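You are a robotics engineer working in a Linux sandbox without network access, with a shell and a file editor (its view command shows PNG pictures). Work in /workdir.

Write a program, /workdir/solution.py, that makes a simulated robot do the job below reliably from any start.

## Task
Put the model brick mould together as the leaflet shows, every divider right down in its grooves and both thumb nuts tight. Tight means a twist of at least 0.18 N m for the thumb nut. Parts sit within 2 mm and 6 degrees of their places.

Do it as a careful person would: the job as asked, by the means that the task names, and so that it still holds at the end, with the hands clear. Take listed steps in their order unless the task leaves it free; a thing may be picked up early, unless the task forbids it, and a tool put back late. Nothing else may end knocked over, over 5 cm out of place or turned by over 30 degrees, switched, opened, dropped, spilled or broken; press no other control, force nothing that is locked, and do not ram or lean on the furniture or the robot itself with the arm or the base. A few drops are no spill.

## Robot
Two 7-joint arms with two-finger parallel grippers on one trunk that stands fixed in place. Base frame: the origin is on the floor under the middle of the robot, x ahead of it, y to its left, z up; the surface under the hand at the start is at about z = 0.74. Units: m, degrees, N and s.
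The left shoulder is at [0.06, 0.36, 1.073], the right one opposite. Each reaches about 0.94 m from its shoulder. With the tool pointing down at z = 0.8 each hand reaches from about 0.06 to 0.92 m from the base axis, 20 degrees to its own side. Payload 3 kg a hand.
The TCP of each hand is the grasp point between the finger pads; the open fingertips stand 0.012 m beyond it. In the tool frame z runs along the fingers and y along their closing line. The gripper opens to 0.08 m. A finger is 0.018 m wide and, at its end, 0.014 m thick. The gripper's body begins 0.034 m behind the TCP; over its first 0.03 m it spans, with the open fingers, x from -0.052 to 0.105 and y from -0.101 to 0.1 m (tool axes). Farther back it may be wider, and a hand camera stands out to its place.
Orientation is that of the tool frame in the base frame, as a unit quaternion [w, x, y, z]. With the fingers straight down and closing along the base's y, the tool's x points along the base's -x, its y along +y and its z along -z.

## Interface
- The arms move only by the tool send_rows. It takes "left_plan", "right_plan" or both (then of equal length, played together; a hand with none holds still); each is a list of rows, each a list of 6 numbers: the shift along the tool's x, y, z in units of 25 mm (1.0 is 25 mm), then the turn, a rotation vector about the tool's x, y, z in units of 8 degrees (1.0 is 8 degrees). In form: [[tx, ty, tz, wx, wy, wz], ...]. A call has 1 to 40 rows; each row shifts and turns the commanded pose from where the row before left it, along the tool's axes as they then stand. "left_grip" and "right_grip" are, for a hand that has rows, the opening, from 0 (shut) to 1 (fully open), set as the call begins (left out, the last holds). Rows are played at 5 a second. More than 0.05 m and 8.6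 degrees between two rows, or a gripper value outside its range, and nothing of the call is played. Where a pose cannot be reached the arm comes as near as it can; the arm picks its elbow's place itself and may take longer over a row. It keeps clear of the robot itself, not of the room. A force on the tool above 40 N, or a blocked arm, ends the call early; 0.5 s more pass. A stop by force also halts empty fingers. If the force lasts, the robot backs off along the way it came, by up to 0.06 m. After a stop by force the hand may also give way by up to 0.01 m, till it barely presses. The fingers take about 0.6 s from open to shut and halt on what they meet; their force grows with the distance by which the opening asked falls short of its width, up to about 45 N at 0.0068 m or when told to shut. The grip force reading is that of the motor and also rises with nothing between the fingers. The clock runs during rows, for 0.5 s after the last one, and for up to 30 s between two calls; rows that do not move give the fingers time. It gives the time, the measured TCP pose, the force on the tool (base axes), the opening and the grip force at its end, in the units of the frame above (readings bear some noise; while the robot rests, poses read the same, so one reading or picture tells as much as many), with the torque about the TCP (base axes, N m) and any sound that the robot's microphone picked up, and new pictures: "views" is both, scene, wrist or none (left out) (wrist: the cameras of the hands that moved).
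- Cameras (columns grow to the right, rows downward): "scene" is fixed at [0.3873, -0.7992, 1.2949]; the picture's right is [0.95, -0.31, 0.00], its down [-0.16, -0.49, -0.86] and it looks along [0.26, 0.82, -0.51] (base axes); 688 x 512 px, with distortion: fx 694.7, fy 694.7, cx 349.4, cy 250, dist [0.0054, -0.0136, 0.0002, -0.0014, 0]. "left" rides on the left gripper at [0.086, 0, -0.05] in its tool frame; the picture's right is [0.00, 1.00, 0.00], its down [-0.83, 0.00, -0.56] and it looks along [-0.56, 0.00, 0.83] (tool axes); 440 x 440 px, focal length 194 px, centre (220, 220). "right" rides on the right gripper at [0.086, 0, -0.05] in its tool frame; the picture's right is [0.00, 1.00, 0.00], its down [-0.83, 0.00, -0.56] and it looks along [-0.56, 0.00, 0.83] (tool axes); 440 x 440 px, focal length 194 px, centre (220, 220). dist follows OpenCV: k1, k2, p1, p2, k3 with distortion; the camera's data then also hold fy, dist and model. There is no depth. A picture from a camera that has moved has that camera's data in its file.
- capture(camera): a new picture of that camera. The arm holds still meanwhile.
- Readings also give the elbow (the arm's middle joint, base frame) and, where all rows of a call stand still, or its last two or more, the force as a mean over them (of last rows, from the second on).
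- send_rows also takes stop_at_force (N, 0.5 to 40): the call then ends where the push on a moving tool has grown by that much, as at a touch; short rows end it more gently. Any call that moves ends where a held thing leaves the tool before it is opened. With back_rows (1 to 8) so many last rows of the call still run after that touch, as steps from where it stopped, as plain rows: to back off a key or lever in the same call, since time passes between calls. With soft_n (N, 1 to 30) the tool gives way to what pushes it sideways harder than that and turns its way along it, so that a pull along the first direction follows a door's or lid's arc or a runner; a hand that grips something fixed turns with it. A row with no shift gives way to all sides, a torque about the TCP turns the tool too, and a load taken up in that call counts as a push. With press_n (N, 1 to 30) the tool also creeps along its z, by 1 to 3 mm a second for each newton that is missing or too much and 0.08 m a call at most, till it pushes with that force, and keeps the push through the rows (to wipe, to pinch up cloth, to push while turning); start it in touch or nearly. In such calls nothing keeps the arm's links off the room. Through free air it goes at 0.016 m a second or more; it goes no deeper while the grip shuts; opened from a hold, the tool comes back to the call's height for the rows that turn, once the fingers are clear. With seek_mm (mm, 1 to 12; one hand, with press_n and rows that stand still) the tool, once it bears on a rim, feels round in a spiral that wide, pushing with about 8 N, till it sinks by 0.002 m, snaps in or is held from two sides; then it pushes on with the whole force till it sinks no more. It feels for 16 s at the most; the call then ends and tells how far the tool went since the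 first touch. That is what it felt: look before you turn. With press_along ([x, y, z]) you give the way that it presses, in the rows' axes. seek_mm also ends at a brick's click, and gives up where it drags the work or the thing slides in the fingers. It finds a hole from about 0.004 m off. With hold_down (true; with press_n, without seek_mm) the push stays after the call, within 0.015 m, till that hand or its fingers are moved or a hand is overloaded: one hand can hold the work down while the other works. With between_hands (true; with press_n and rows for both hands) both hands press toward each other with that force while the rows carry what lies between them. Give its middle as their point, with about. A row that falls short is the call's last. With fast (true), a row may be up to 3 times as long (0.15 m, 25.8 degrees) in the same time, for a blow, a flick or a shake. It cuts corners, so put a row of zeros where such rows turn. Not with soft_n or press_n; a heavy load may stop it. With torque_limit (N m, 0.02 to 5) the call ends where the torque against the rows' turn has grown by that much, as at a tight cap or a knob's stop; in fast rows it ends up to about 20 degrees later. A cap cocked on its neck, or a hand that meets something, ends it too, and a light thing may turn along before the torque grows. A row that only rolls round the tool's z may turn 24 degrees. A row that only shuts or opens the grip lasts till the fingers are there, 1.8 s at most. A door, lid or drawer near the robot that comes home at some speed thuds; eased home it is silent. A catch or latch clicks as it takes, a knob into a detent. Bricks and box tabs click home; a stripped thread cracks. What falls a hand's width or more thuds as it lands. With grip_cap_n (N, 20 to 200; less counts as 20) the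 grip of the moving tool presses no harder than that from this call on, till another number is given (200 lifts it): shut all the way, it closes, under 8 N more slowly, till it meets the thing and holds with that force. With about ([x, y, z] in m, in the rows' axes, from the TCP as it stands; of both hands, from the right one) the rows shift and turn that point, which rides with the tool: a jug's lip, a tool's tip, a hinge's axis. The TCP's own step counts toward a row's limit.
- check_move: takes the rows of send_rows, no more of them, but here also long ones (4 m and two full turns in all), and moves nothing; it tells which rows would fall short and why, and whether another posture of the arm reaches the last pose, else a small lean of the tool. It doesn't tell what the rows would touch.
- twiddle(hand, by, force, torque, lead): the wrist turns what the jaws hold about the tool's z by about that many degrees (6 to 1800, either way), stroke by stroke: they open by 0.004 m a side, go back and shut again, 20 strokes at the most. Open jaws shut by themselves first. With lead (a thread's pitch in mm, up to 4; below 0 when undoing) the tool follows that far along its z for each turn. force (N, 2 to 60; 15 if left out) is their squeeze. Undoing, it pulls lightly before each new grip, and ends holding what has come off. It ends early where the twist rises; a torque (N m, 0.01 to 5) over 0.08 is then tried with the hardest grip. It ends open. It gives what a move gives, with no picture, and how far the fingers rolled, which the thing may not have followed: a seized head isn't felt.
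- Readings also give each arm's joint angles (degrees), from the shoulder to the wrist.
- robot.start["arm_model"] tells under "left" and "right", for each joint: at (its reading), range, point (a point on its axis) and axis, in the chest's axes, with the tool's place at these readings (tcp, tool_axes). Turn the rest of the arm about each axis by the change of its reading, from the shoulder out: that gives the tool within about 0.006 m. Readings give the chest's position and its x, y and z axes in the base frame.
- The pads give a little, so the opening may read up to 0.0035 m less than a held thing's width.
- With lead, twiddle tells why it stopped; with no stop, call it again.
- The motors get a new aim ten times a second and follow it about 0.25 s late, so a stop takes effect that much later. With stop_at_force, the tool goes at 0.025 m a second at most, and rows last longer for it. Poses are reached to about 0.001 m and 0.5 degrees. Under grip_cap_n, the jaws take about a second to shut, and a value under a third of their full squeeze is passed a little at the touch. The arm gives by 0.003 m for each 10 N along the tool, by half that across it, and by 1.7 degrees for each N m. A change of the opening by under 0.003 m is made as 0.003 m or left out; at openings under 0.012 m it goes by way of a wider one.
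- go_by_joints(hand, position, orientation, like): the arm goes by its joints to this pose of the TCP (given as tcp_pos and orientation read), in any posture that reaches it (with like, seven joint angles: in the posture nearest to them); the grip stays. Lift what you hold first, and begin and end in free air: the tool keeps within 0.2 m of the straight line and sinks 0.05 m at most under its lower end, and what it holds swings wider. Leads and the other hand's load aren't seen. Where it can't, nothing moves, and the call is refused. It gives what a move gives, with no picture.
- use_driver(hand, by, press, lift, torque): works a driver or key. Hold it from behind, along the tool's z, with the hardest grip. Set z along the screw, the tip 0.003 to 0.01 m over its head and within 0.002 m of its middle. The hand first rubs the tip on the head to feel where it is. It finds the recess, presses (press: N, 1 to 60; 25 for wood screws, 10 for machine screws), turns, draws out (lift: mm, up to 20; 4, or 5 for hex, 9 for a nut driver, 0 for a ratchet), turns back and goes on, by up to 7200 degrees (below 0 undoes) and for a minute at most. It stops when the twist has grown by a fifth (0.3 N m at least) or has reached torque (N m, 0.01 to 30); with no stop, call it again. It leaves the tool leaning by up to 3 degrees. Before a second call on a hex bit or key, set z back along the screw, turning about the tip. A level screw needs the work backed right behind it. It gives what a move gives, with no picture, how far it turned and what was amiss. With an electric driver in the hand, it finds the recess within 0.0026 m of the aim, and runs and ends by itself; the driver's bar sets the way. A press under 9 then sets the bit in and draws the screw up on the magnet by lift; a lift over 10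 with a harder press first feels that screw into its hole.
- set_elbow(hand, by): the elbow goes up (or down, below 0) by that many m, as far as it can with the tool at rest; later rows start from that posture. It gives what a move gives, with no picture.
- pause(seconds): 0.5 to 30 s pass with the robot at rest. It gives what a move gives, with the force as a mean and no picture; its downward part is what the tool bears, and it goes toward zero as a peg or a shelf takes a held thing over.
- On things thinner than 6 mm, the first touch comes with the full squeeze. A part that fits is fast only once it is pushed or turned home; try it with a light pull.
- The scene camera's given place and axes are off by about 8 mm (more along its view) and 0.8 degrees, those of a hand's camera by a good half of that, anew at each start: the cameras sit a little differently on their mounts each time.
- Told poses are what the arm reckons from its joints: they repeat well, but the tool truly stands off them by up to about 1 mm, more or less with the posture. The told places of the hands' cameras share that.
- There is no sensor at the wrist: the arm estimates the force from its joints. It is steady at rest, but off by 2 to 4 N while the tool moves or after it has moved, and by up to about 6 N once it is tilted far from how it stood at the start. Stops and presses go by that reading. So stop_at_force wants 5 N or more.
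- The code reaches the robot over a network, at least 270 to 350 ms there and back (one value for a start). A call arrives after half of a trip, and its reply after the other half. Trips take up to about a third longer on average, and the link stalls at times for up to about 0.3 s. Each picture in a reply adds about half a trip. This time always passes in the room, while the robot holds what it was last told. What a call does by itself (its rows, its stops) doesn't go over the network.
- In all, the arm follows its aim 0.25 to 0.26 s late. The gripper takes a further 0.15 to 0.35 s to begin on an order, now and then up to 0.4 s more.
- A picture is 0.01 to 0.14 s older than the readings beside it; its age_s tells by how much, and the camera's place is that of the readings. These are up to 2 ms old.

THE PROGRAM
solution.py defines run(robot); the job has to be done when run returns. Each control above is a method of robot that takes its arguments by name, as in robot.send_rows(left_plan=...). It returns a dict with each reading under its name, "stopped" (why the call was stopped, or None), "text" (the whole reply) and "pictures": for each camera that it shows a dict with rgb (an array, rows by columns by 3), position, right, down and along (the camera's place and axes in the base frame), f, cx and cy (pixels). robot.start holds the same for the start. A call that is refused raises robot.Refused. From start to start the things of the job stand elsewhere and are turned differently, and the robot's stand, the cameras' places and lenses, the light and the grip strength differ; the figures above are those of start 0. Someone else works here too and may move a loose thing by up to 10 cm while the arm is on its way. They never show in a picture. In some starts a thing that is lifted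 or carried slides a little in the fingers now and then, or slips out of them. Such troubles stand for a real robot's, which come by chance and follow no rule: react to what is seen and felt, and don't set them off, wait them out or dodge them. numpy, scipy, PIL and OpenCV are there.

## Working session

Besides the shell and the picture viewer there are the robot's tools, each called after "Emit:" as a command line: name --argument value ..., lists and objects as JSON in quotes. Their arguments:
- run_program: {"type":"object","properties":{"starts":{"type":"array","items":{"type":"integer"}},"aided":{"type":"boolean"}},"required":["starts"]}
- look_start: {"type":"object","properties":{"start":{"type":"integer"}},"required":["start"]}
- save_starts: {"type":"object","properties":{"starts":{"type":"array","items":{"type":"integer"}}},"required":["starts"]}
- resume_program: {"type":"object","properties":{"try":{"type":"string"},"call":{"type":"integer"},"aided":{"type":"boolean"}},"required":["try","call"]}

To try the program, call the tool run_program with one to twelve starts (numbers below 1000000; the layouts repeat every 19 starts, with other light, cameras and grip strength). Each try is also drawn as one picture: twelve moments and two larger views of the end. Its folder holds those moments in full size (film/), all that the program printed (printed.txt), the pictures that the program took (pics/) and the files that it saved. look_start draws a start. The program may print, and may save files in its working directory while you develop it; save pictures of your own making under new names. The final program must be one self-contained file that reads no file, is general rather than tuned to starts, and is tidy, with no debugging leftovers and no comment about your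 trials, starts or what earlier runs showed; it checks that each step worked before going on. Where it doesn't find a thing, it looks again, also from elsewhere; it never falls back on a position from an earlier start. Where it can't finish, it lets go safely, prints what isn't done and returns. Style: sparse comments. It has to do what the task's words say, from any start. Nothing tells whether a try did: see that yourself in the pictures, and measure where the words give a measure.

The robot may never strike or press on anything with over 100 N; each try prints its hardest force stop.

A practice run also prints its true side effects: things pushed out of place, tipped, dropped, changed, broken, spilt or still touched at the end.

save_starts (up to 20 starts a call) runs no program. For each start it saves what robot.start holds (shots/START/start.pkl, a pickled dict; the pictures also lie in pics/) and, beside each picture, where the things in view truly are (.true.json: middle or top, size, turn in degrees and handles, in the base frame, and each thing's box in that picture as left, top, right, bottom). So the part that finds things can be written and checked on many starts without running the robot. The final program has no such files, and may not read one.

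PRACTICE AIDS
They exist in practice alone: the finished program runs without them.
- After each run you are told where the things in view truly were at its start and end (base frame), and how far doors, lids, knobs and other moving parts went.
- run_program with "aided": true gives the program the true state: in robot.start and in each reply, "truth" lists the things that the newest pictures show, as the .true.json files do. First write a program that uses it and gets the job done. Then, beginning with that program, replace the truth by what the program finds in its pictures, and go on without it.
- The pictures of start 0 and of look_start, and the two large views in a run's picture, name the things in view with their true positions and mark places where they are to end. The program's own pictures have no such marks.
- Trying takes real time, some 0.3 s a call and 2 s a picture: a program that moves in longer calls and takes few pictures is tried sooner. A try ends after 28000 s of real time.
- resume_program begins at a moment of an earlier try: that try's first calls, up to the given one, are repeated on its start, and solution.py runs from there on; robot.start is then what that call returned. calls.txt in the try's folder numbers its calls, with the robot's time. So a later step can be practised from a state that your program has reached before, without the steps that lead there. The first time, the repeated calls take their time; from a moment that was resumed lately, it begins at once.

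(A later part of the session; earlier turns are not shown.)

View /workdir/runs/025_start64/film.png

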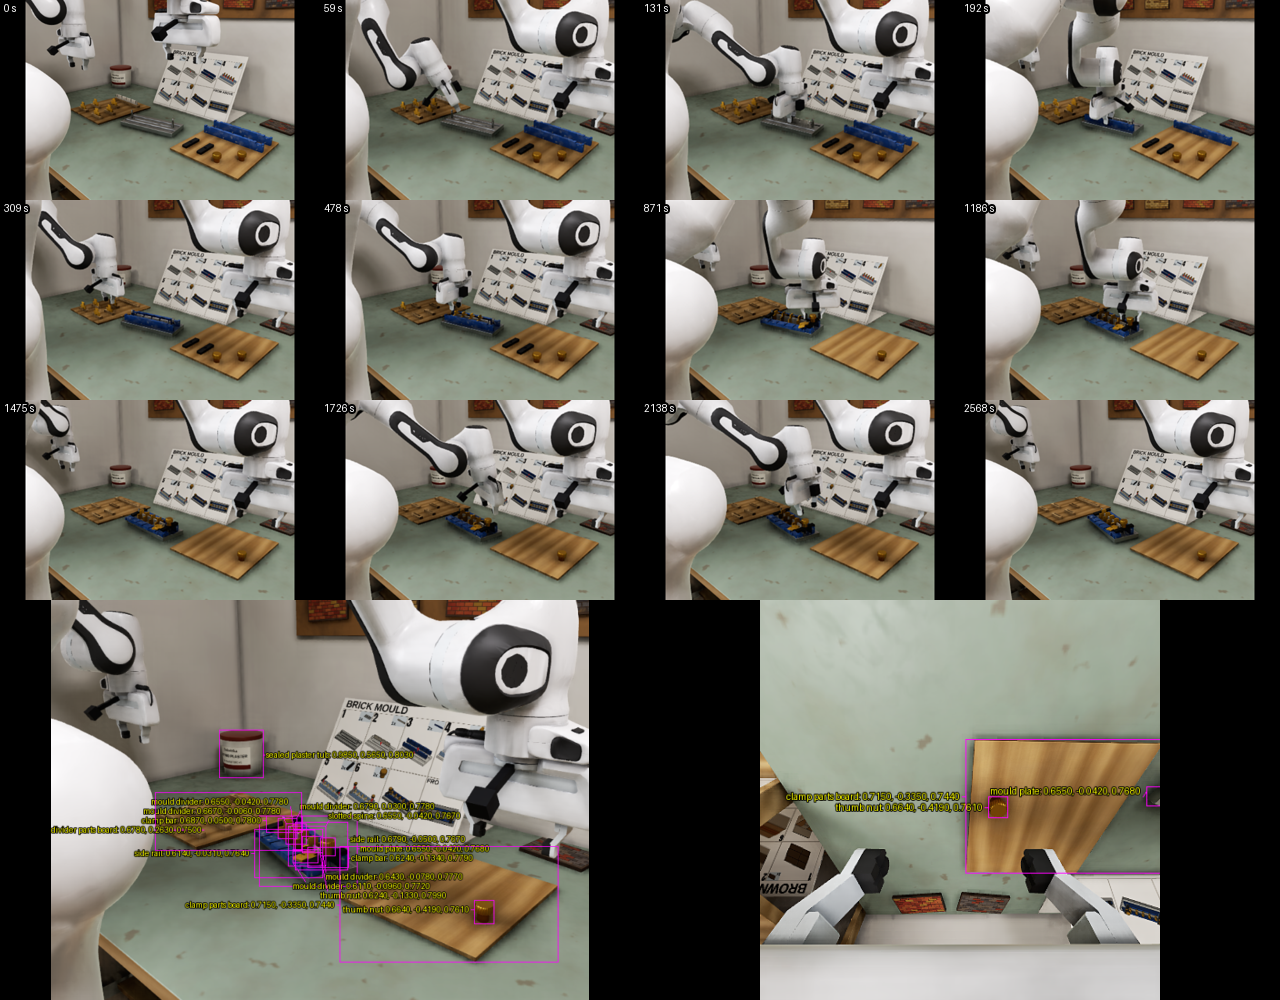

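```bash
cd /workdir; wc -l src/*.py; cat src/g_job.py
```

```text
   65 src/a_geo.py
  222 src/b_shape.py
  299 src/c_view.py
  270 src/d_find.py
  154 src/e_arm.py
  171 src/f_plan.py
  605 src/g_job.py
 1786 total


# ---------------------------------------------------------------- the job

CENTRE = np.array([680.0, 40, 750])
BENCH = np.array([470.0, 30, TABLE])
PLATE_Z = TABLE + 2
TORQUE = 0.45  # N m; well over the 0.18 wanted, as the wrist's reading is rough
LEAD = 1.25


class Job:
    def __init__(self, robot):
        self.robot = robot
        self.arms = [Arm(robot, 'right'), Arm(robot, 'left')]
        self.plate = self.leaflet = None
        self.fixed = [(DESK, shift(z=TABLE))]
        self.loose, self.built = [], []
        self.todo = list(SEATS)
        self.last_seen, self.missed = None, []

    def mould(self):
        return [(shape, self.plate @ T) for shape, T in [(PLATE, np.eye(4)), *self.built]] if self.plate is not None else []

    def things(self, but=None):
        return self.fixed + self.mould() + [t for t in self.loose if t is not but]

    def seats(self, shape):
        return [T for s, T in self.todo if s is shape]

    def known(self, shape):
        return [t for t in self.loose if t.shape is shape]

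    def other(self, arm):
        return self.arms[arm is self.arms[0]]

    # ---- moving about

    def aloft(self, arm, hand):
        """The nearest pose at which hand and load clear everything on the table."""
        bodies = hand_at(hand, 80) + ([(arm.load.shape, hand @ arm.load.pose)] if arm.load else [])
        X = np.concatenate([apply(T, corners(b)) for s, T in bodies for b in s.boxes])
        ceiling = max([TABLE + 57] + [apply(T, s.corners)[:, 2].max() for s, T in self.things() if s is not LEAFLET]) + 15
        move = shift(z=max(0, ceiling - X[:, 2].min()))
        if self.leaflet is not None:
            move[0, 3] = -max(0, apply(inv(self.leaflet) @ move, X)[:, 0].max() + 12) / self.leaflet[0, 0]
        return move @ hand

    def path(self, arm, start, goal):
        up = self.aloft(arm, start)
        over = [self.aloft(arm, T) for T in arm.route(up, self.aloft(arm, goal), step=28 if arm.load else 40)]
        return arm.route(start, up, step=20) + arm.route(up, *over, step=48) + arm.route(over[-1], goal, goal, step=20)

    def travel(self, arm, goal, grip=None):
        if arm.wound_up() and not arm.can_follow(self.path(arm, arm.aim, goal)):
            arm.unwind()
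        poses = self.path(arm, arm.aim, goal)
        leg = 4 if max(slant(T @ DOWN) for T in poses) > 35 else 40
        for i in range(0, len(poses), leg):
            arrived = arm.play(poses[i:i + leg], grip=grip)
            arm.tuck()
            if not arrived:
                raise Setback(f'the {arm.name} hand did not get there')

    def park(self, arm):
        if norm((arm.aim - arm.home)[:3, 3]) > 20:
            self.travel(arm, arm.home)

    def look_from(self, arm, hand, grip=None):
        """Takes a picture from as near this pose as the arm gets."""
        self.park(self.other(arm))
        excess = wrap(arm.posture(hand)[3] - arm.middle_yaw(hand))
        hand = shift(*hand[:3, 3]) @ turn('z', np.clip(excess, -140, 140) - excess) @ frame(hand[:3, :3])
        hand = self.aloft(arm, hand)
        for _ in range(60):
            if arm.slack(hand) < 12:
                hand = shift(*(5 * (arm.shoulder - hand[:3, 3]) / norm((arm.shoulder - hand[:3, 3])[:2]))[:2]) @ hand
        self.travel(arm, hand, grip)
        return arm.look()

    def survey(self, arm, centre, distance):
        yaws = sorted((-75, 0, 75), key=lambda yaw: abs(yaw - arm.posture(arm.aim)[3]))
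        yaws = [yaws[0], 0, -yaws[0]] if yaws[0] else [75, 0, -75]
        return [self.look_from(arm, viewpoint([*centre[:2], TABLE + 10], yaw, distance), None if arm.load else 80) for yaw in yaws]

    # ---- finding things

    def fit_mould(self, views, pose, doubt, others=()):
        pose = upright(*pose[:2, 3], PLATE_Z, heading(pose))
        return align(views, [(PLATE, np.eye(4)), *self.built], pose, [*self.loose, *others], pose,
                     [doubt, doubt, 0.7, 0.1, 0.1, doubt / 2.5], (12, 5) if doubt > 2 else (5,))

    def register(self, view, doubt, others=()):
        """Corrects the picture's pose so that the mould appears where it is believed to be."""
        fit = self.fit_mould([view], self.plate, doubt, others)
        view.drift = inv(view.tool) @ self.plate @ inv(fit.pose) @ view.hand
        return fit.quality > 0.12

    def find_mould(self, arm):
        """Looks for the plate afresh, from further off."""
        for shift_by, yaw in ((0, 0), (-60, 40), (60, -40)):
            view = self.look_from(arm, viewpoint(CENTRE + [0, shift_by, 0], yaw, 330))
            score, pose = find_slab([view], PLATE, 'mould', CENTRE, 300)
            fit = max((self.fit_mould([view], pose @ T, 4) for T in (np.eye(4), HALF)), key=lambda f: f.evidence)
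            note('mould', fit.pose[:3, 3], heading(fit.pose), score, fit.quality)  # dbg
            if score > 0.5 and fit.quality > 0.1:
                self.plate = fit.pose
                return
        raise Setback('the mould plate is not to be seen')

    def set_up(self, arm):
        """Learns how this hand's camera sits, from the fingers and the plate. Gives the wide picture."""
        for attempt in range(4):
            arm.mount = MOUNT
            wide = self.look_from(arm, viewpoint(CENTRE + [0, 50 * (-1) ** attempt * (attempt > 1), 0], 0, 330), 80)
            arm.table_colour = np.log(np.median(wide.smooth[:120], (0, 1)) + 4)
            rough_mount(wide)
            score, plate = find_slab([wide], PLATE, 'grey', CENTRE, 300)
            if score < 0.5:
                continue
            self.plate = plate = self.fit_mould([wide], plate, 4).pose
            s = -arm.side
            views = [self.look_from(arm, viewpoint(plate[:3, 3] + [x, s * y, 16], s * yaw, distance, pitch), gap)
                     for x, y, yaw, distance, pitch, gap in ((-20, 0, 0, 190, 0, 80), (-20, -40, -45, 190, -10, 40),
                                                             (0, -40, 30, 160, -25, 80), (0, -40, 90, 170, -25, 80))]
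            match_readings([wide, *views])
            self.plate = self.fit_mould([wide], plate, 4).pose
            for view in views:
                self.register(view, 5)
            plate = calibrate(views, self.plate)
            arm.bias += plate[2, 3] - PLATE_Z
            arm.aim = views[-1].tool
            fits = [self.fit_mould([view], plate, 0.5) for view in views]
            note('setup', arm.name, score, plate[:3, 3], heading(plate), untwist(inv(MOUNT) @ arm.mount), arm.skew, np.array([f.quality for f in fits]))  # dbg
            if min(f.quality for f in fits) > 0.1:
                self.plate = fits[0].pose
                return wide
        raise Setback('the mould plate is not to be seen')

    def collect(self, views, shapes, centre, radius, tidy=False):
        """Adds the missing parts of these shapes that the pictures show to the loose ones."""
        for tint in dict.fromkeys(shape.tint for shape in shapes):
            kinds = [shape for shape in PARTS if shape.tint == tint and self.seats(shape)]
            missing = sum(len(self.seats(s)) - len(self.known(s)) for s in kinds)
            if missing > 0:
                self.loose += find_parts(views, kinds, centre, radius, self.things(), missing, tidy)

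    def confirm(self, views, centre, radius):
        """Forgets the loose parts about the centre that the pictures no longer show in their places."""
        for part in [t for t in self.loose if norm((t.middle - centre)[:2]) < radius]:
            others = self.things(part)
            quality = refine(views, *part, others, 2, lies_level(*part, others)).quality
            note('  confirm', part.shape.name, part.middle, quality)  # dbg
            if quality < 0.25:
                self.loose.remove(part)

    def explore(self):
        pictures, boards = [], []
        for arm in self.arms:
            self.park(self.other(arm))
            wide = self.set_up(arm)
            pictures.append(wide)
            self.leaflet = find_leaflet(pictures, self.plate)[1]
            near = self.plate[:3, 3] + [0, 285 * arm.side, 0]
            near[0] = 710
            views = self.survey(arm, near, 270)
            pictures += views
            score, board = find_slab(views, BOARD, 'wood', near, 200)
            fit = align(views, [(BOARD, np.eye(4))], board, [], board, [3, 3, 0.3, 0.05, 0.05, 1.5])
            note('board', score, fit.pose[:3, 3], heading(fit.pose), fit.quality)  # dbg
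            if score > 0.5:
                self.fixed.append((BOARD, upright(*fit.pose[:2, 3], TABLE, heading(fit.pose))))
            boards.append((views, fit.pose[:3, 3]))
        self.leaflet = find_leaflet(pictures, self.plate)[1]
        self.fixed.append((LEAFLET, self.leaflet))
        note('leaflet', self.leaflet[:3, 3], heading(self.leaflet))  # dbg
        for views, centre in boards[::-1]:
            self.collect(views, PARTS[1:] + PARTS[:1], centre, 170, True)
        self.fixed += [(HOLDERS[t.shape], t.pose) for t in self.loose if in_holder(*t)]

    def search(self, shape, enough):
        """Looks round the table, beginning where the part was last, till enough of its kind are known."""
        x, y = self.plate[:2, 3]
        places = [(self.last_seen, 210)] * (self.last_seen is not None)
        places += [(T[:3, 3], 270) for s, T in self.fixed if s is BOARD][::-1 if shape in HOLDERS else 1]
        places += [(self.plate[:3, 3], 240)] + [(np.array([480, y + dy, 0]), 270) for dy in (0, -280, 280)]
        places += [(np.array([700, y + dy, 0]), 270) for dy in (-480, 480)]
        for centre, distance in places:
            if len(self.known(shape)) >= enough:
                break
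            note('search', shape.name, centre)  # dbg
            arm = self.arms[int(centre[1] > 20)]
            views = self.survey(arm, centre, distance)
            self.confirm(views, centre, 0.6 * distance)
            self.collect(views, [shape, *PARTS], centre, 0.7 * distance)
            if shape is SPINE and not self.known(SPINE) and norm((centre - self.plate[:3, 3])[:2]) < 70:
                self.plate = self.fit_mould(views, self.plate, 4).pose
                pose = spine_on_plate(views, self.plate, self.things())
                self.loose += [Thing(SPINE, pose)] * (pose is not None)
        self.last_seen = None

    def lose(self, part, why):
        self.loose.remove(part)
        self.last_seen = part.middle
        raise Setback(f'the {part.shape.name} {why}')

    # ---- handling

    def pick(self, arm, part, grasp):
        shape, others = part.shape, self.things(part)
        level = lies_level(shape, part.pose, others)
        hand = part.pose @ grasp.reach
        above = upright(*hand[:3, 3] + [0, 0, 60], arm.posture(hand)[3]) @ DOWN
        for back in (62, 0):
            views = [self.look_from(arm, above @ shift(-back), max(grasp.opening, 40))]
            first = refine(views, shape, part.pose, others, 3.5 if level else 2, level)
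            note('pick', shape.name, arm.name, views[0].tag, level, 'q %.2f' % first.quality, offset(shape, part.pose, first.pose), 'hand', arm.posture(hand), 'open', grasp.opening, grasp.hold[:3, 3])  # dbg
            if first.quality > 0.2:
                break
        if first.quality < 0.12:
            self.lose(part, 'is not where it was')
        self.travel(arm, first.pose @ grasp.reach @ shift(z=-28), grasp.opening)
        views.append(arm.look())
        second = refine(views[1:], shape, first.pose, others, 2, level)
        both = refine(views, shape, first.pose, others, 1.5, level)
        note('  near', 'q %.2f %.2f' % (second.quality, both.quality), offset(shape, first.pose, second.pose), offset(shape, first.pose, both.pose))  # dbg
        if second.quality < 0.15 or apart(shape, first.pose, second.pose) > 4:
            self.lose(part, 'has been moved')
        rival = better_reading(views, shape, both, others, level)
        if rival is not None:
            part.pose = rival
            raise Setback(f'the {shape.name} lies the other way round')
        moved, part.pose = apart(shape, part.pose, both.pose), both.pose
        hand = part.pose @ grasp.reach
        if moved > 4 and (clearance(hand_at(hand, grasp.opening), others) < 0.3 or arm.slack(hand) < 2):
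            raise Setback(f'the {shape.name} needs another grasp')
        arm.move(hand @ shift(z=-22), step=10)
        left = arm.feel(hand @ shift(z=-4 * grasp.thin), 3)
        if grasp.thin and left < 4:
            left = arm.feel(shift(z=-1) @ hand, 0.8)
        held = left < 4 and arm.shut(grasp.width)
        note('  shut', arm.pose[2, 3] - hand[2, 3], arm.gap)  # dbg
        if not held:
            arm.grip(grasp.opening)
            self.missed += [hand]
            self.lose(part, 'was missed')
        self.loose.remove(part)
        self.missed = []
        arm.load, arm.grasp = Thing(shape, inv(grasp.hold)), grasp

    def drag(self, part):
        plan, self.missed = best_drag(self.arms, part, self.things(part)), []
        if plan is None:
            self.lose(part, 'is out of reach')
        arm, hand, way = plan
        self.park(self.other(arm))
        self.travel(arm, shift(z=22) @ hand, 0)
        left = arm.feel(shift(z=-4) @ hand)
        note('drag', part.shape.name, arm.name, arm.posture(hand), way[:3, 3], 'left %.1f' % left)  # dbg
        arm.go(way @ arm.aim, step=3, press_n=7, press_along=(-arm.aim[2, :3]).tolist())
        arm.move(shift(z=25) @ arm.aim, step=6)
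        part.pose = way @ part.pose
        self.lose(part, 'had to be pulled into the open')

    def measure_load(self, arm, view):
        """Finds how the part sits in the fingers, where it may have slid or swung."""
        shape, view.load = arm.load.shape, []
        pose = view.hand @ inv(arm.grasp.hold)
        pivot = view.hand @ shift(z=6) @ turn('y', np.degrees(np.arctan2(-view.hand[2, 0], -view.hand[2, 2])))
        sideways = 0.4 + arm.grasp.thin + 2 * (not arm.grasp.fitting)
        sigmas = [sideways, 0.3, 2.2, 0.5, 1.8, 0.1 if shape is NUT else 0.8], [sideways + 0.3, 0.6, 4, 2, 12, 2]
        fit = align([view], [(shape, np.eye(4))], pose, self.mould(), pivot, sigmas[0])
        note('  load', view.tag, untwist(inv(pivot) @ fit.pose @ inv(pose) @ pivot), 'q %.2f' % fit.quality)  # dbg
        if fit.quality < 0.35:
            swung = align([view], [(shape, np.eye(4))], pose, self.mould(), pivot, sigmas[1])
            note('  swung', view.tag, untwist(inv(pivot) @ swung.pose @ inv(pose) @ pivot), 'q %.2f' % swung.quality)  # dbg
            if swung.quality > max(fit.quality + 0.15, 0.3):
                fit, arm.grasp = swung, arm.grasp._replace(hold=inv(swung.pose) @ view.hand)
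        arm.load.pose = inv(view.hand) @ fit.pose
        view.load = [tuple(arm.load)]

    def measure_both(self, arm, views):
        """Fits the load and the mould in the same picture, so that the camera's errors cancel."""
< truncated lines 293-331 >
...       taker, given, tried = self.other(giver), inv(giver.load.pose), []
        for _ in range(4):
            taken = self.best_take(giver, giver.load.shape, giver.grasp, tried)[1]
            if taken is None:
                break
            tried.append(taken.hold)
            for pose in meetings(giver, taker, given, taken.hold, BENCH + [30, 0, 130])[:12]:
                hands = ((giver, given, (0, -130)), (taker, taken.hold, (-150, 0)))
                pose = shift(z=max((self.aloft(arm, pose @ T) - pose @ T)[2, 3] for arm, T, _ in hands)) @ pose
                if all(arm.can_follow(arm.route(arm.aim, *(pose @ T @ shift(z=z) for z in way), step=400))
                       for arm, T, way in hands):
                    return taken, pose
        raise Setback('the hands cannot meet')

    def hand_over(self, giver):
        taker, shape = self.other(giver), giver.load.shape
        aside = frame(giver.aim[:3, :3], BENCH + [30, 270 * giver.side, 0])
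        self.travel(giver, self.aloft(giver, aside))
        for arm in self.arms:
            if arm.wound_up():
                arm.unwind()
        self.measure_load(giver, giver.look())
        taken, pose = self.plan_meeting(giver)
        given = inv(giver.load.pose)
        note('meet', giver.posture(pose @ given), taker.posture(pose @ taken.hold), taken.hold[:3, 3])  # dbg
        self.travel(giver, pose @ given)
        view = giver.look()
        self.measure_load(giver, view)
        pose = view.hand @ giver.load.pose
        fingers, views = hand_at(view.hand, giver.gap), []
        self.travel(taker, pose @ taken.hold @ shift(z=-150), taken.opening)
        for back in (70, 26):
            taker.move(pose @ taken.hold @ shift(z=-back), step=20)
            views.append(taker.look())
            fit = align(views, [(shape, np.eye(4))], pose, fingers, pose @ shift(*shape.middle), [2.5] * 3 + [1.5] * 3)
            note('  take', views[-1].tag, offset(shape, pose, fit.pose), 'q %.2f' % fit.quality)  # dbg
            if fit.quality < 0.15:
                raise Setback(f'the {shape.name} is not seen in the other hand')
            pose = fit.pose
        taker.move(pose @ taken.hold @ shift(z=-20), step=10)
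        held = taker.feel(pose @ taken.hold, 3) < 4 and taker.shut(taken.width)
        note('  taken', taker.gap, taker.reply[taker.name + '_ft_force'])  # dbg
        if not held:
            taker.grip(taken.opening)
            raise Setback(f'the {shape.name} was missed in the other hand')
        giver.let_go(min(80, giver.grasp.width + 12))
        taker.load, taker.grasp = Thing(shape, inv(taken.hold)), taken
        giver.move(giver.aim @ shift(z=-30), step=8)
        giver.move(giver.aim @ shift(z=-100))
        self.park(giver)

    def insert(self, arm):
        """Lowers the load into an open seat. Gives that seat, or None if the arm reaches none."""
        shape = arm.load.shape
        self.park(self.other(arm))

        def goal(height):
            return shift(z=height) @ self.plate @ place @ inv(arm.load.pose)

        for attempt in range(4):
            options = seatings(arm, shape, arm.grasp.hold, self.plate, self.seats(shape))
            if not options:
                return None
            _, seat, place = options[0]
            over = self.aloft(arm, goal(shape.entry + 15))
            self.travel(arm, max((over @ shift(x) for x in (25, 12, 0)), key=lambda T: min(arm.slack(T), 8)))
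            views = [arm.look()]
            if not self.measure_both(arm, views):
                self.find_mould(arm)
                continue
            arm.move(self.aloft(arm, goal(0)), step=12)
            if arm.feel(goal(shape.entry + 4), 5, 9) > 3 or not self.measure_both(arm, [*views, arm.look()]):
                self.find_mould(arm)
                continue
            arm.move(goal(shape.entry + 2), step=3)
            arm.feel(goal(-2), force=12)
            for sway in (1.8, 3.2, None):
                view = arm.look(False)
                self.measure_both(arm, [view])
                error = apply(inv(self.plate) @ view.hand @ arm.load.pose, shape.middle) - apply(place, shape.middle)
                note('  depth', error, 'F', arm.reply[arm.name + '_ft_force'])  # dbg
                if error[2] < (8.3 if shape is NUT else 1.4 if sway else 5) and norm(error[:2]) < 3:
                    return seat
                if sway:
                    self.wiggle(arm, sway)
            arm.move(shift(z=shape.entry + 6 - error[2]) @ arm.aim, step=4)
            self.find_mould(arm)
        raise Setback(f'the {shape.name} does not go in')

    def wiggle(self, arm, sway):
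        """Presses lightly while working the part to and fro along the plate."""
        across = 0.3 + 0.3 * sway
        angle = np.degrees(0.8 / arm.load.shape.lever[2])
        centre = upright(*(arm.aim @ arm.load.pose)[:3, 3], heading(self.plate))
        poses = [centre @ upright(sway * np.sin(a), across * np.sin(5 * a), 0, angle * np.sin(3 * a)) @ inv(centre) @ arm.aim
                 for a in np.linspace(0, 2 * np.pi, 40)]
        arm.play(poses, press_n=9, press_along=(-arm.aim[2, :3]).tolist())

    def right_spine(self):
        """The spine may lean in its groove until a divider holds it; a fingertip's edge nudges it upright."""
        seat, unseen = SEATS[0][1], 0
        for _ in range(6):
            hands = [(arm, self.plate @ T @ shift(15, 0, 75) @ DOWN) for arm in self.arms for T in (np.eye(4), HALF)]
            arm, hand = min(hands, key=lambda h: strain(*h) + norm((h[0].aim - h[1])[:3, 3]) / 20)
            pose = self.judge([self.look_from(arm, hand, 80)], SPINE, seat)
            if pose is None or apart(SPINE, self.plate @ seat, pose, foot=True) > 6:
                unseen += 1
                if unseen == 3:
                    self.built = [(s, T) for s, T in self.built if s is not SPINE]
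                    self.todo.insert(0, SEATS[0])
                    self.last_seen = self.plate[:3, 3]
                    raise Setback('the spine has left its groove')
                self.find_mould(arm)
                continue
            top = apply(inv(self.plate) @ pose, [0, 0, 29])
            if abs(top[1]) < 2.5:
                return
            side, away = np.sign(top[1]), np.sign(self.plate[0, 1])
            face = 3 / np.tan(np.radians(35 if side != away else 55))
            edge = self.plate @ shift(19, side * (abs(top[1]) + 2.5 + face), top[2] - 3)
            tips = [edge @ turn('x', 35 * away) @ DOWN @ shift(0, 54 * away, -12) @ T for T in (np.eye(4), HALF)]
            arm, tip = min(itertools.product(self.arms, tips), key=lambda h: strain(*h))
            note('nudge', arm.name, top, arm.posture(tip))  # dbg
            self.look_from(arm, shift(z=25) @ tip, 80)
            across = shift(*self.plate[:3, 1] * -side * abs(top[1]))
            arm.move(shift(z=4) @ tip, step=10)
            arm.go(tip, across @ tip, shift(z=6) @ across @ tip, step=1, stop_at_force=12)
        raise Setback('the spine does not stand upright')

    def tighten(self, arm, seat):
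        """Runs the nut down. The hand creeps as it works, so it is set level with the head again and again."""
        height = (self.plate @ seat @ arm.grasp.hold)[2, 3] + 1.5
        for _ in range(10):
            reply = arm.read(self.robot.twiddle(hand=arm.name, by=1800, lead=LEAD, torque=TORQUE))
            arm.aim = arm.pose
            note('  twiddle', reply['time'], reply.get('fingers rolled'), reply['stopped'], arm.pose[:3, 3])  # dbg
            slipped = re.search(r'at about ([\d.]+) N m', str(reply['stopped']))
            if 'torque asked for' in str(reply['stopped']) or slipped and float(slipped[1]) > 0.75 * TORQUE:
                return True
            arm.go(upright(*arm.pose[:2, 3], height, arm.posture(arm.pose)[3]) @ DOWN, step=2)
        return False

    def judge(self, views, shape, seat):
        """Pose of the part at a seat as the pictures show it against the mould, or None if it isn't there."""
        dump(self, 'judge', views[0].arm, views, shape, seat)  # dbg
        if not all([self.register(view, 2.5, [(shape, self.plate @ seat)] * (shape is not SPINE)) for view in views]):
            return None
        pose, rest = self.plate @ seat, [(s, T) for s, T in self.mould() if not (s is shape is SPINE)]
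        sigma = np.r_[0.7, 0.7, 2.5, np.minimum(np.degrees(2 / shape.lever[:2]), 3), np.degrees(0.7 / shape.lever[2])]
        starts = [pose @ shift(z=2) @ turn('x', lean) @ shift(z=-2) for lean in ((0, -12, 12) if shape is SPINE else (0,))]
        fits = [align(views, [(shape, np.eye(4))], T, rest, T @ shift(*shape.middle), sigma) for T in starts]
        fit = max(fits, key=lambda f: f.evidence)
        note('judge', shape.name, views[0].tag, offset(shape, pose, fit.pose), 'apart %.1f q' % apart(shape, pose, fit.pose), [round(float(f.quality), 2) for f in fits], *versus(views[-1], self.plate, shape, fit.pose))  # dbg
        rival = better_reading(views, shape, fit, rest) if shape.long and len(views) > 1 else None
        return rival if rival is not None else fit.pose if fit.quality > 0.1 else None

    def inspect(self, arm, shape, seat):
        """Judges the seat from where the hand is and from the side; twice, as the plate may have slid."""
        for _ in range(2):
            yaw, target = arm.posture(arm.aim)[3], apply(self.plate @ seat, shape.middle)
            yaw += 80 if yaw < arm.middle_yaw(arm.aim) else -80
            views = [arm.look(), self.look_from(arm, viewpoint(target, yaw, 130, -10), 80)]
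            fit = self.fit_mould(views, self.plate, 4, [(shape, self.plate @ seat)])
            if fit.quality > 0.12:
                self.plate = fit.pose
                pose = self.judge(views, shape, seat)
                if pose is not None:
                    return pose
            self.find_mould(arm)
            self.look_from(arm, viewpoint(apply(self.plate @ seat, shape.middle), 0, 130, -10))
        self.last_seen = (self.plate @ seat)[:3, 3]
        raise Setback(f'the {shape.name} is not in its seat')

    def finish(self, arm, seat):
        """Lets go of the part in its seat, tightens it if it is a nut, and checks that it sits right."""
        shape, hand = arm.load.shape, arm.aim
        opening = widest(hand, arm.grasp.width, self.mould(), (5, 3, 1.75))[0]
        tight = True
        if shape is NUT:
            if slant(hand @ DOWN) > 1.5:
                arm.let_go(opening)
                arm.move(upright(*(self.plate @ seat)[:2, 3], hand[2, 3], arm.posture(hand)[3]) @ DOWN, step=2)
            arm.load = None
            tight = self.tighten(arm, seat)
        arm.let_go(opening)
        arm.move(arm.aim @ shift(z=-28), step=7)
        pose = self.inspect(arm, shape, seat)
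        if apart(shape, self.plate @ seat, pose, foot=shape is SPINE) > 2.2 or not tight:
            self.loose.append(Thing(shape, pose))
            raise Setback(f'the {shape.name} is not right down')
        self.todo = [(s, T) for s, T in self.todo if T is not seat]
        self.built.append((shape, seat))

    def advance(self, shape):
        """Fits one part of this kind, or brings it a step nearer to that."""
        seats = self.seats(shape)
        if shape in (RAIL, DIVIDER) and not any(s is DIVIDER for s, _ in self.built):
            self.right_spine()
        self.search(shape, len(seats) if self.last_seen is not None else 1)
        parts = self.known(shape)
        if not parts:
            raise Setback(f'a {shape.name} is not to be found')
        part = min(parts, key=lambda t: norm(t.middle - self.plate[:3, 3]))
        others = self.things(part)

        def doubt(arm, grasp):
            hands = [part.pose @ grasp.reach @ T for T in (np.eye(4), HALF)]
            return sum(60 for T in self.missed for hand in hands if norm(untwist(inv(T) @ hand)) < 14)

        direct, passed = best_pick(self.arms, part, others, doubt, self.plate, seats), None
        stands = shape not in HOLDERS and any(slant(part.pose @ twin) < 20 for twin in shape.twins)
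        if not direct and not stands and (shape is NUT or part.middle[0] < BENCH[0] + 60):
            passed = best_pick(self.arms, part, others, lambda arm, grasp: doubt(arm, grasp) + self.best_take(arm, shape, grasp)[0])
        plan = direct or passed or best_pick(self.arms, part, others, doubt)
        if not plan or (len(self.missed) > 2 and not in_holder(*part)):
            return self.drag(part)
        arm, grasp = plan
        note('==', shape.name, arm.name, 'direct' if direct else 'pass' if passed else 'stage', arm.reply['time'])  # dbg
        threaded = [T for T in seats if shape is NUT and apart(NUT, self.plate @ T @ shift(z=4), part.pose) < 8]
        self.pick(arm, part, grasp)
        if threaded:
            return self.finish(arm, threaded[0])
        arm.move(shift(z=18) @ arm.aim, step=6)
        if passed:
            self.hand_over(arm)
            arm = self.other(arm)
        seat = self.insert(arm) if direct or passed else None
        if seat is None:
            self.put_down(arm)
        else:
            self.finish(arm, seat)

    def recover(self):
        """Gets both hands empty and clear."""
        for arm in sorted(self.arms, key=lambda a: a.load is not None):
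            arm.tuck()
            if arm.load and not arm.holds(arm.grasp.width):
                self.last_seen, arm.load = arm.pose[:3, 3], None
            if slant(arm.aim @ DOWN) > 35 and not arm.load:
                arm.go(arm.aim @ shift(z=-100), step=15)
                self.park(arm)
            if arm.load:
                self.put_down(arm)

    def build(self):
        self.explore()
        tries = collections.Counter()
        while self.todo:
            shape = self.todo[0][0]
            tries[len(self.todo)] += 1
            if tries[len(self.todo)] > 12:
                raise Setback(f'the {shape.name} could not be fitted')
            try:
                self.recover()
                self.advance(shape)
            except (Setback, self.robot.Refused) as setback:
                note('!!', setback)  # dbg
                print(setback)

    def leave(self):
        """Puts down what is held and takes both hands away."""
        for _ in range(4):
            try:
                self.recover()
                for arm in self.arms:
                    self.park(arm)
                return
            except (Setback, self.robot.Refused) as setback:
                print(setback)


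def run(robot):
    robot = Recorder(robot)  # dbg
    job = Job(robot)
    job = hook(job)  # dbg
    try:
        job.build()
    except (Setback, robot.Refused) as trouble:
        print('Giving up:', trouble)
    job.leave()
    if job.todo:
        print('Not done:', ', '.join(shape.name for shape, _ in job.todo))
    else:
        print('The mould is together and both nuts are tight.')
```

```bash
cd /workdir; cat src/e_arm.py; cat dev/ov.sh dev/tr.py
```

```text
# ---------------------------------------------------------------- arms

ROW = np.array([25, 25, 25, 8, 8, 8.0])


class Setback(Exception):
    """A step didn't work; the job looks again and goes on."""


class Arm:
    """Rows count from the pose last commanded, so the arm keeps that pose as `aim`.

    `load` is the part in the fingers, with its pose in the hand's frame.
    """

    def __init__(self, robot, name):
        self.robot, self.name = robot, name
        self.side = 1 if name == 'left' else -1
        self.shoulder = np.array([60.0, 360 * self.side, 1073])
        self.home = shift(590, 480 * self.side, 930) @ DOWN
        self.mount, self.skew, self.bias, self.table_colour = MOUNT, np.zeros(6), 0.0, None
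        self.load = self.grasp = None
        self.read(robot.start)
        self.aim, self.rest_joints = self.pose, self.joints

    def read(self, reply):
        w, *xyz = reply[self.name + '_orientation']
        place = np.array(reply[self.name + '_tcp_pos']) * 1000 - [0, 0, self.bias]
        self.pose = frame(Rotation.from_quat([*xyz, w]).as_matrix(), place)
        self.gap = reply[self.name + '_finger_gap'] * 1000
        self.reply, self.joints = reply, np.array(reply[self.name + '_joint angles'])
        return reply

    def holds(self, width):
        return max(width - 3.6, 1.5) < self.gap < width + 2 and self.reply[self.name + '_grip_force'] > 5

    def middle_yaw(self, T):
        d = T[:3, 3] - 207 * T[:3, 2] - self.shoulder
        return np.degrees(np.arctan2(d[1], d[0])) - 45 * self.side

    def posture(self, T):
        """Place, yaw within the wrist's range, and lean about the yawed x and y."""
        up = T @ DOWN
        axis = np.cross([0, 0, 1], up[:3, 2])
        lean = axis / max(norm(axis), 1e-9) * slant(up)
        middle = self.middle_yaw(T)
        yaw = middle + wrap(heading(twist(np.r_[0, 0, 0, -lean]) @ up) - middle)
        return np.r_[T[:3, 3], yaw, apply(turn('z', -yaw), lean)[:2]]

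    def slack(self, T):
        """How many mm of reach are left at this pose; negative beyond the wrist's range, too."""
        d = T[:3, 3] - 207 * T[:3, 2] - self.shoulder
        a = d @ T[:3, 2]
        wrist = 155 - abs(self.posture(T)[3] - self.middle_yaw(T))
        return min(719.4 - np.hypot(a, norm(d - a * T[:3, 2]) - 88), 2 * wrist, 260 + self.side * T[1, 3])

    def route(self, start, *goals, step=40):
        poses = [start]
        for goal in goals:
            a, b = self.posture(poses[-1]), self.posture(goal)
            n = int(max(1, np.ceil(norm((b - a)[:3]) / step), np.ceil((abs(b - a)[3] + norm((b - a)[4:])) / 8)))
            poses += [upright(*q[:4]) @ twist(np.r_[0, 0, 0, q[4:], 0]) @ DOWN for q in np.linspace(a, b, n + 1)[1:]]
        return poses[1:]

    def rows(self, poses):
        return {self.name + '_plan': [(untwist(inv(a) @ b) / ROW).tolist() for a, b in zip([self.aim] + poses, poses)]}

    def can_follow(self, poses):
        poses = poses[::-1][::-(-len(poses) // 40)][::-1]
        reply = self.robot.check_move(**self.rows(poses))
        note('check', self.name, reply['text'][:150].replace('\n', '|'))  # dbg
        return not any('fall short' in key for key in reply)

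    def wound_up(self):
        return abs(self.joints[[0, 2, 4]]).max() > 90 or self.joints[5] < -5

    def unwind(self):
        """Takes the arm back to its first posture, high over its own side of the table, if there is a way."""
        self.go(*(frame(self.aim[:3, :3], place) for place in ([*self.aim[:2, 3], 1000], [520, 350 * self.side, 1020])))
        note('unwind', self.name, self.joints, self.posture(self.pose))  # dbg
        for x, y, z in ((0.58, 0.3, 1.13), (0.52, 0.35, 1.02), (0.52, 0.2, 1.1), (0.52, 0.46, 1.1)):
            with contextlib.suppress(self.robot.Refused):
                self.read(self.robot.go_by_joints(hand=self.name, position=[x, y * self.side, z], orientation=[0, 0, 1, 0],
                                                  like=self.rest_joints.tolist()))
                note('  unwound', self.joints, self.posture(self.pose), self.reply['stopped'])  # dbg
                self.aim = self.pose
                return

    def tuck(self):
        """Raises an elbow that has swung out towards the walls."""
        if self.side * self.reply[self.name + '_elbow'][1] > 0.49:
            before = self.reply[self.name + '_elbow'], self.joints, self.reply['time']  # dbg
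            self.read(self.robot.set_elbow(hand=self.name, by=0.25))
            note('tuck', self.name, *before, '->', self.reply[self.name + '_elbow'], self.joints, self.reply['time'], untwist(inv(self.aim) @ self.pose), self.reply['stopped'])  # dbg

    def play(self, poses, grip=None, **options):
        """Sends the hand through these poses. True if it got there."""
        if grip is not None:
            options[self.name + '_grip'] = float(np.clip(grip / 80, 0, 1))
        for i in range(0, len(poses), 40):
            part = poses[i:i + 40]
            reply = self.read(self.robot.send_rows(**self.rows(part), **options))
            cut_short = reply['stopped'] or 'press_n' in options or any('out of reach' in key for key in reply)
            self.aim = self.pose if cut_short else part[-1]
            astray = reply['stopped'] or norm(untwist(inv(self.pose) @ part[-1])) > 8
            if astray or cut_short: note('  stop', self.name, reply['time'], (self.pose - part[-1])[:3, 3], reply[self.name + '_ft_force'], self.gap, str(reply['stopped'])[:90], 'press' * ('press_n' in options))  # dbg
            if self.load and not self.holds(self.grasp.width):
                raise Setback(f'the {self.load.shape.name} slipped out of the fingers')
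            if astray:
                return False
        return True

    def go(self, *goals, step=40, **options):
        poses = self.route(self.aim, *goals, step=step)
        return self.play(poses + poses[-1:], **options)

    def move(self, *goals, **options):
        if not self.go(*goals, **options):
            raise Setback(f'the {self.name} hand did not get there')

    def feel(self, goal, step=1.5, force=7):
        """Goes slowly and ends at a touch. Gives the way that was left."""
        self.go(goal, step=step, stop_at_force=force)
        return norm((self.pose - goal)[:3, 3])

    def grip(self, opening):
        return self.play([self.aim] * 3, grip=opening)

    def shut(self, width):
        """Closes on a part, the last of the way from rest. A stop by force halts the fingers, hence the second order."""
        if 18 < width + 4 < self.gap - 4:
            self.grip(width + 4)
        if not self.grip(0):
            self.grip(0)
        return self.holds(width)

    def let_go(self, opening):
        self.load = None
        self.grip(opening)

    def look(self, free=True):
        view = View(self, self.robot.capture(camera=self.name)['pictures'][self.name])
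        view.tag, view.truth = self.robot.count, self.robot.truth  # dbg
        if free:
            self.aim = view.tool
        return view


def viewpoint(target, yaw, distance, pitch=0.0):
    """The hand pose whose camera looks at the target from that distance."""
    camera = upright(*target, yaw) @ DOWN @ turn('y', pitch) @ frame(MOUNT[:3, :3])
    return camera @ shift(z=-distance) @ inv(MOUNT)
#!/bin/bash
# ov.sh DIR first last: the main lines of a debug log
grep -n "" /workdir/runs/$1/dbg.txt | sed -n "${2:-1},${3:-99999}p" | grep -E "^[0-9]+:(==|!!|####|found|search|drag|down|meet|nudge|mould|check${4:+|$4})" | cut -c1-${W:-150}
import sys; sys.path.insert(0,'/workdir/dev')
from st import *
L=rawlog('/workdir/runs/'+sys.argv[1]); name=sys.argv[2]; a,b=int(sys.argv[3]),int(sys.argv[4]); last=None
for i,(n,k,r) in enumerate(L):
    if a<=i<=b and r.get('truth') and r['pictures']:
        t=[(tuple(int(round(x*1000)) for x in t['centre']),t.get('yaw'),t.get('tilt')) for t in r['truth'] if t['name'].endswith(name)]
        if t and t!=last: print(i,t); last=t
```

```bash
cd /workdir; sed -n 290,334p src/g_job.py; export OMP_NUM_THREADS=1; python dev/tr.py 025_start64 rail 200 330; grep -n "" runs/025_start64/dbg.txt | grep -n -E "== (bar|nut)" | head
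```

```text
        return fit.quality > 0.12

    def put_down(self, arm):
        """Sets the load on the free table in front, where both hands reach it."""
        shape = arm.load.shape
        self.travel(arm, self.aloft(arm, arm.aim))
        self.measure_load(arm, arm.look())
        held, options = arm.load.pose, []
        for rest, yaw, dx, dy in itertools.product(shape.rests, range(0, 360, 30), (0, -40, 40), range(-180, 181, 60)):
            pose = shift(*BENCH + [dx, dy, 0]) @ turn('z', yaw) @ rest @ shift(*-shape.middle)
            pose = shift(z=TABLE - apply(pose, shape.corners)[:, 2].min()) @ pose
            hand = pose @ inv(held)
            if slant(hand @ DOWN) < 50:
                options.append((strain(arm, hand) + slant(hand @ DOWN) + 0.1 * (abs(dx) + abs(dy)) + 15 * abs(pose[0, 0]), pose))
        around = self.things()[1:]
        pose = next((pose for _, pose in sorted(options, key=lambda o: o[0]) if clearance(
            [(shape, pose), *hand_at(pose @ inv(held), 80)], around, 20) >= 20), None)
        if pose is None:
            raise Setback('there is no room to put a part down')
        hand = pose @ inv(held)
        self.travel(arm, shift(z=14) @ hand)
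        left = arm.feel(shift(z=-6) @ hand)
        note('down', shape.name, pose[:3, 3], slant(pose), arm.posture(hand), 'left %.1f' % left)  # dbg
        arm.let_go(min(80, arm.grasp.width + 16))
        self.loose.append(Thing(shape, pose))
        arm.move(arm.aim @ shift(z=-30), step=10)

    def best_take(self, giver, shape, grasp, tried=()):
        return best_take(self.other(giver), shape, grasp, self.plate, self.seats(shape), self.mould(), tried)

    def plan_meeting(self, giver):
        """The other hand's grasp and the part's pose for a hand-over that both arms can follow."""
        taker, given, tried = self.other(giver), inv(giver.load.pose), []
        for _ in range(4):
            taken = self.best_take(giver, giver.load.shape, giver.grasp, tried)[1]
            if taken is None:
                break
            tried.append(taken.hold)
            for pose in meetings(giver, taker, given, taken.hold, BENCH + [30, 0, 130])[:12]:
                hands = ((giver, given, (0, -130)), (taker, taken.hold, (-150, 0)))
                pose = shift(z=max((self.aloft(arm, pose @ T) - pose @ T)[2, 3] for arm, T, _ in hands)) @ pose
                if all(arm.can_follow(arm.route(arm.aim, *(pose @ T @ shift(z=z) for z in way), step=400))
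                       for arm, T, way in hands):
                    return taken, pose
        raise Setback('the hands cannot meet')
201 [((641, -33, 767), -77.0, 0), ((690, -22, 767), 103.0, 0)]
207 [((641, -34, 767), -77.0, 0), ((691, -23, 767), 103.0, 0)]
229 [((641, -34, 767), -77.0, 0), ((690, -23, 767), 103.0, 0)]
251 [((641, -34, 767), -77.0, 0), ((691, -23, 767), 103.0, 0)]
254 [((641, -34, 767), -77.0, 0), ((691, -22, 767), 103.0, 0)]
274 [((641, -33, 767), -77.0, 0), ((690, -22, 767), 103.0, 0)]
296 [((641, -33, 767), -77.0, 0), ((690, -23, 767), 103.0, 0)]
306 [((624, -41, 764), -75.0, 90), ((689, -24, 767), 102.0, 0)]
329 [((623, -42, 764), -77.0, 90), ((689, -28, 767), 99.0, 0)]
150:150:== bar right direct 287.20
163:163:== bar right direct 575.70
184:184:== nut right direct 626.60
202:202:== nut right direct 897.60
209:209:== nut right direct 955.60
230:230:== nut left direct 1291.30
250:250:== nut left direct 1474.80
268:268:== nut left direct 1644.90
287:287:== nut left direct 1824.50
309:309:== nut left direct 2056.30
```

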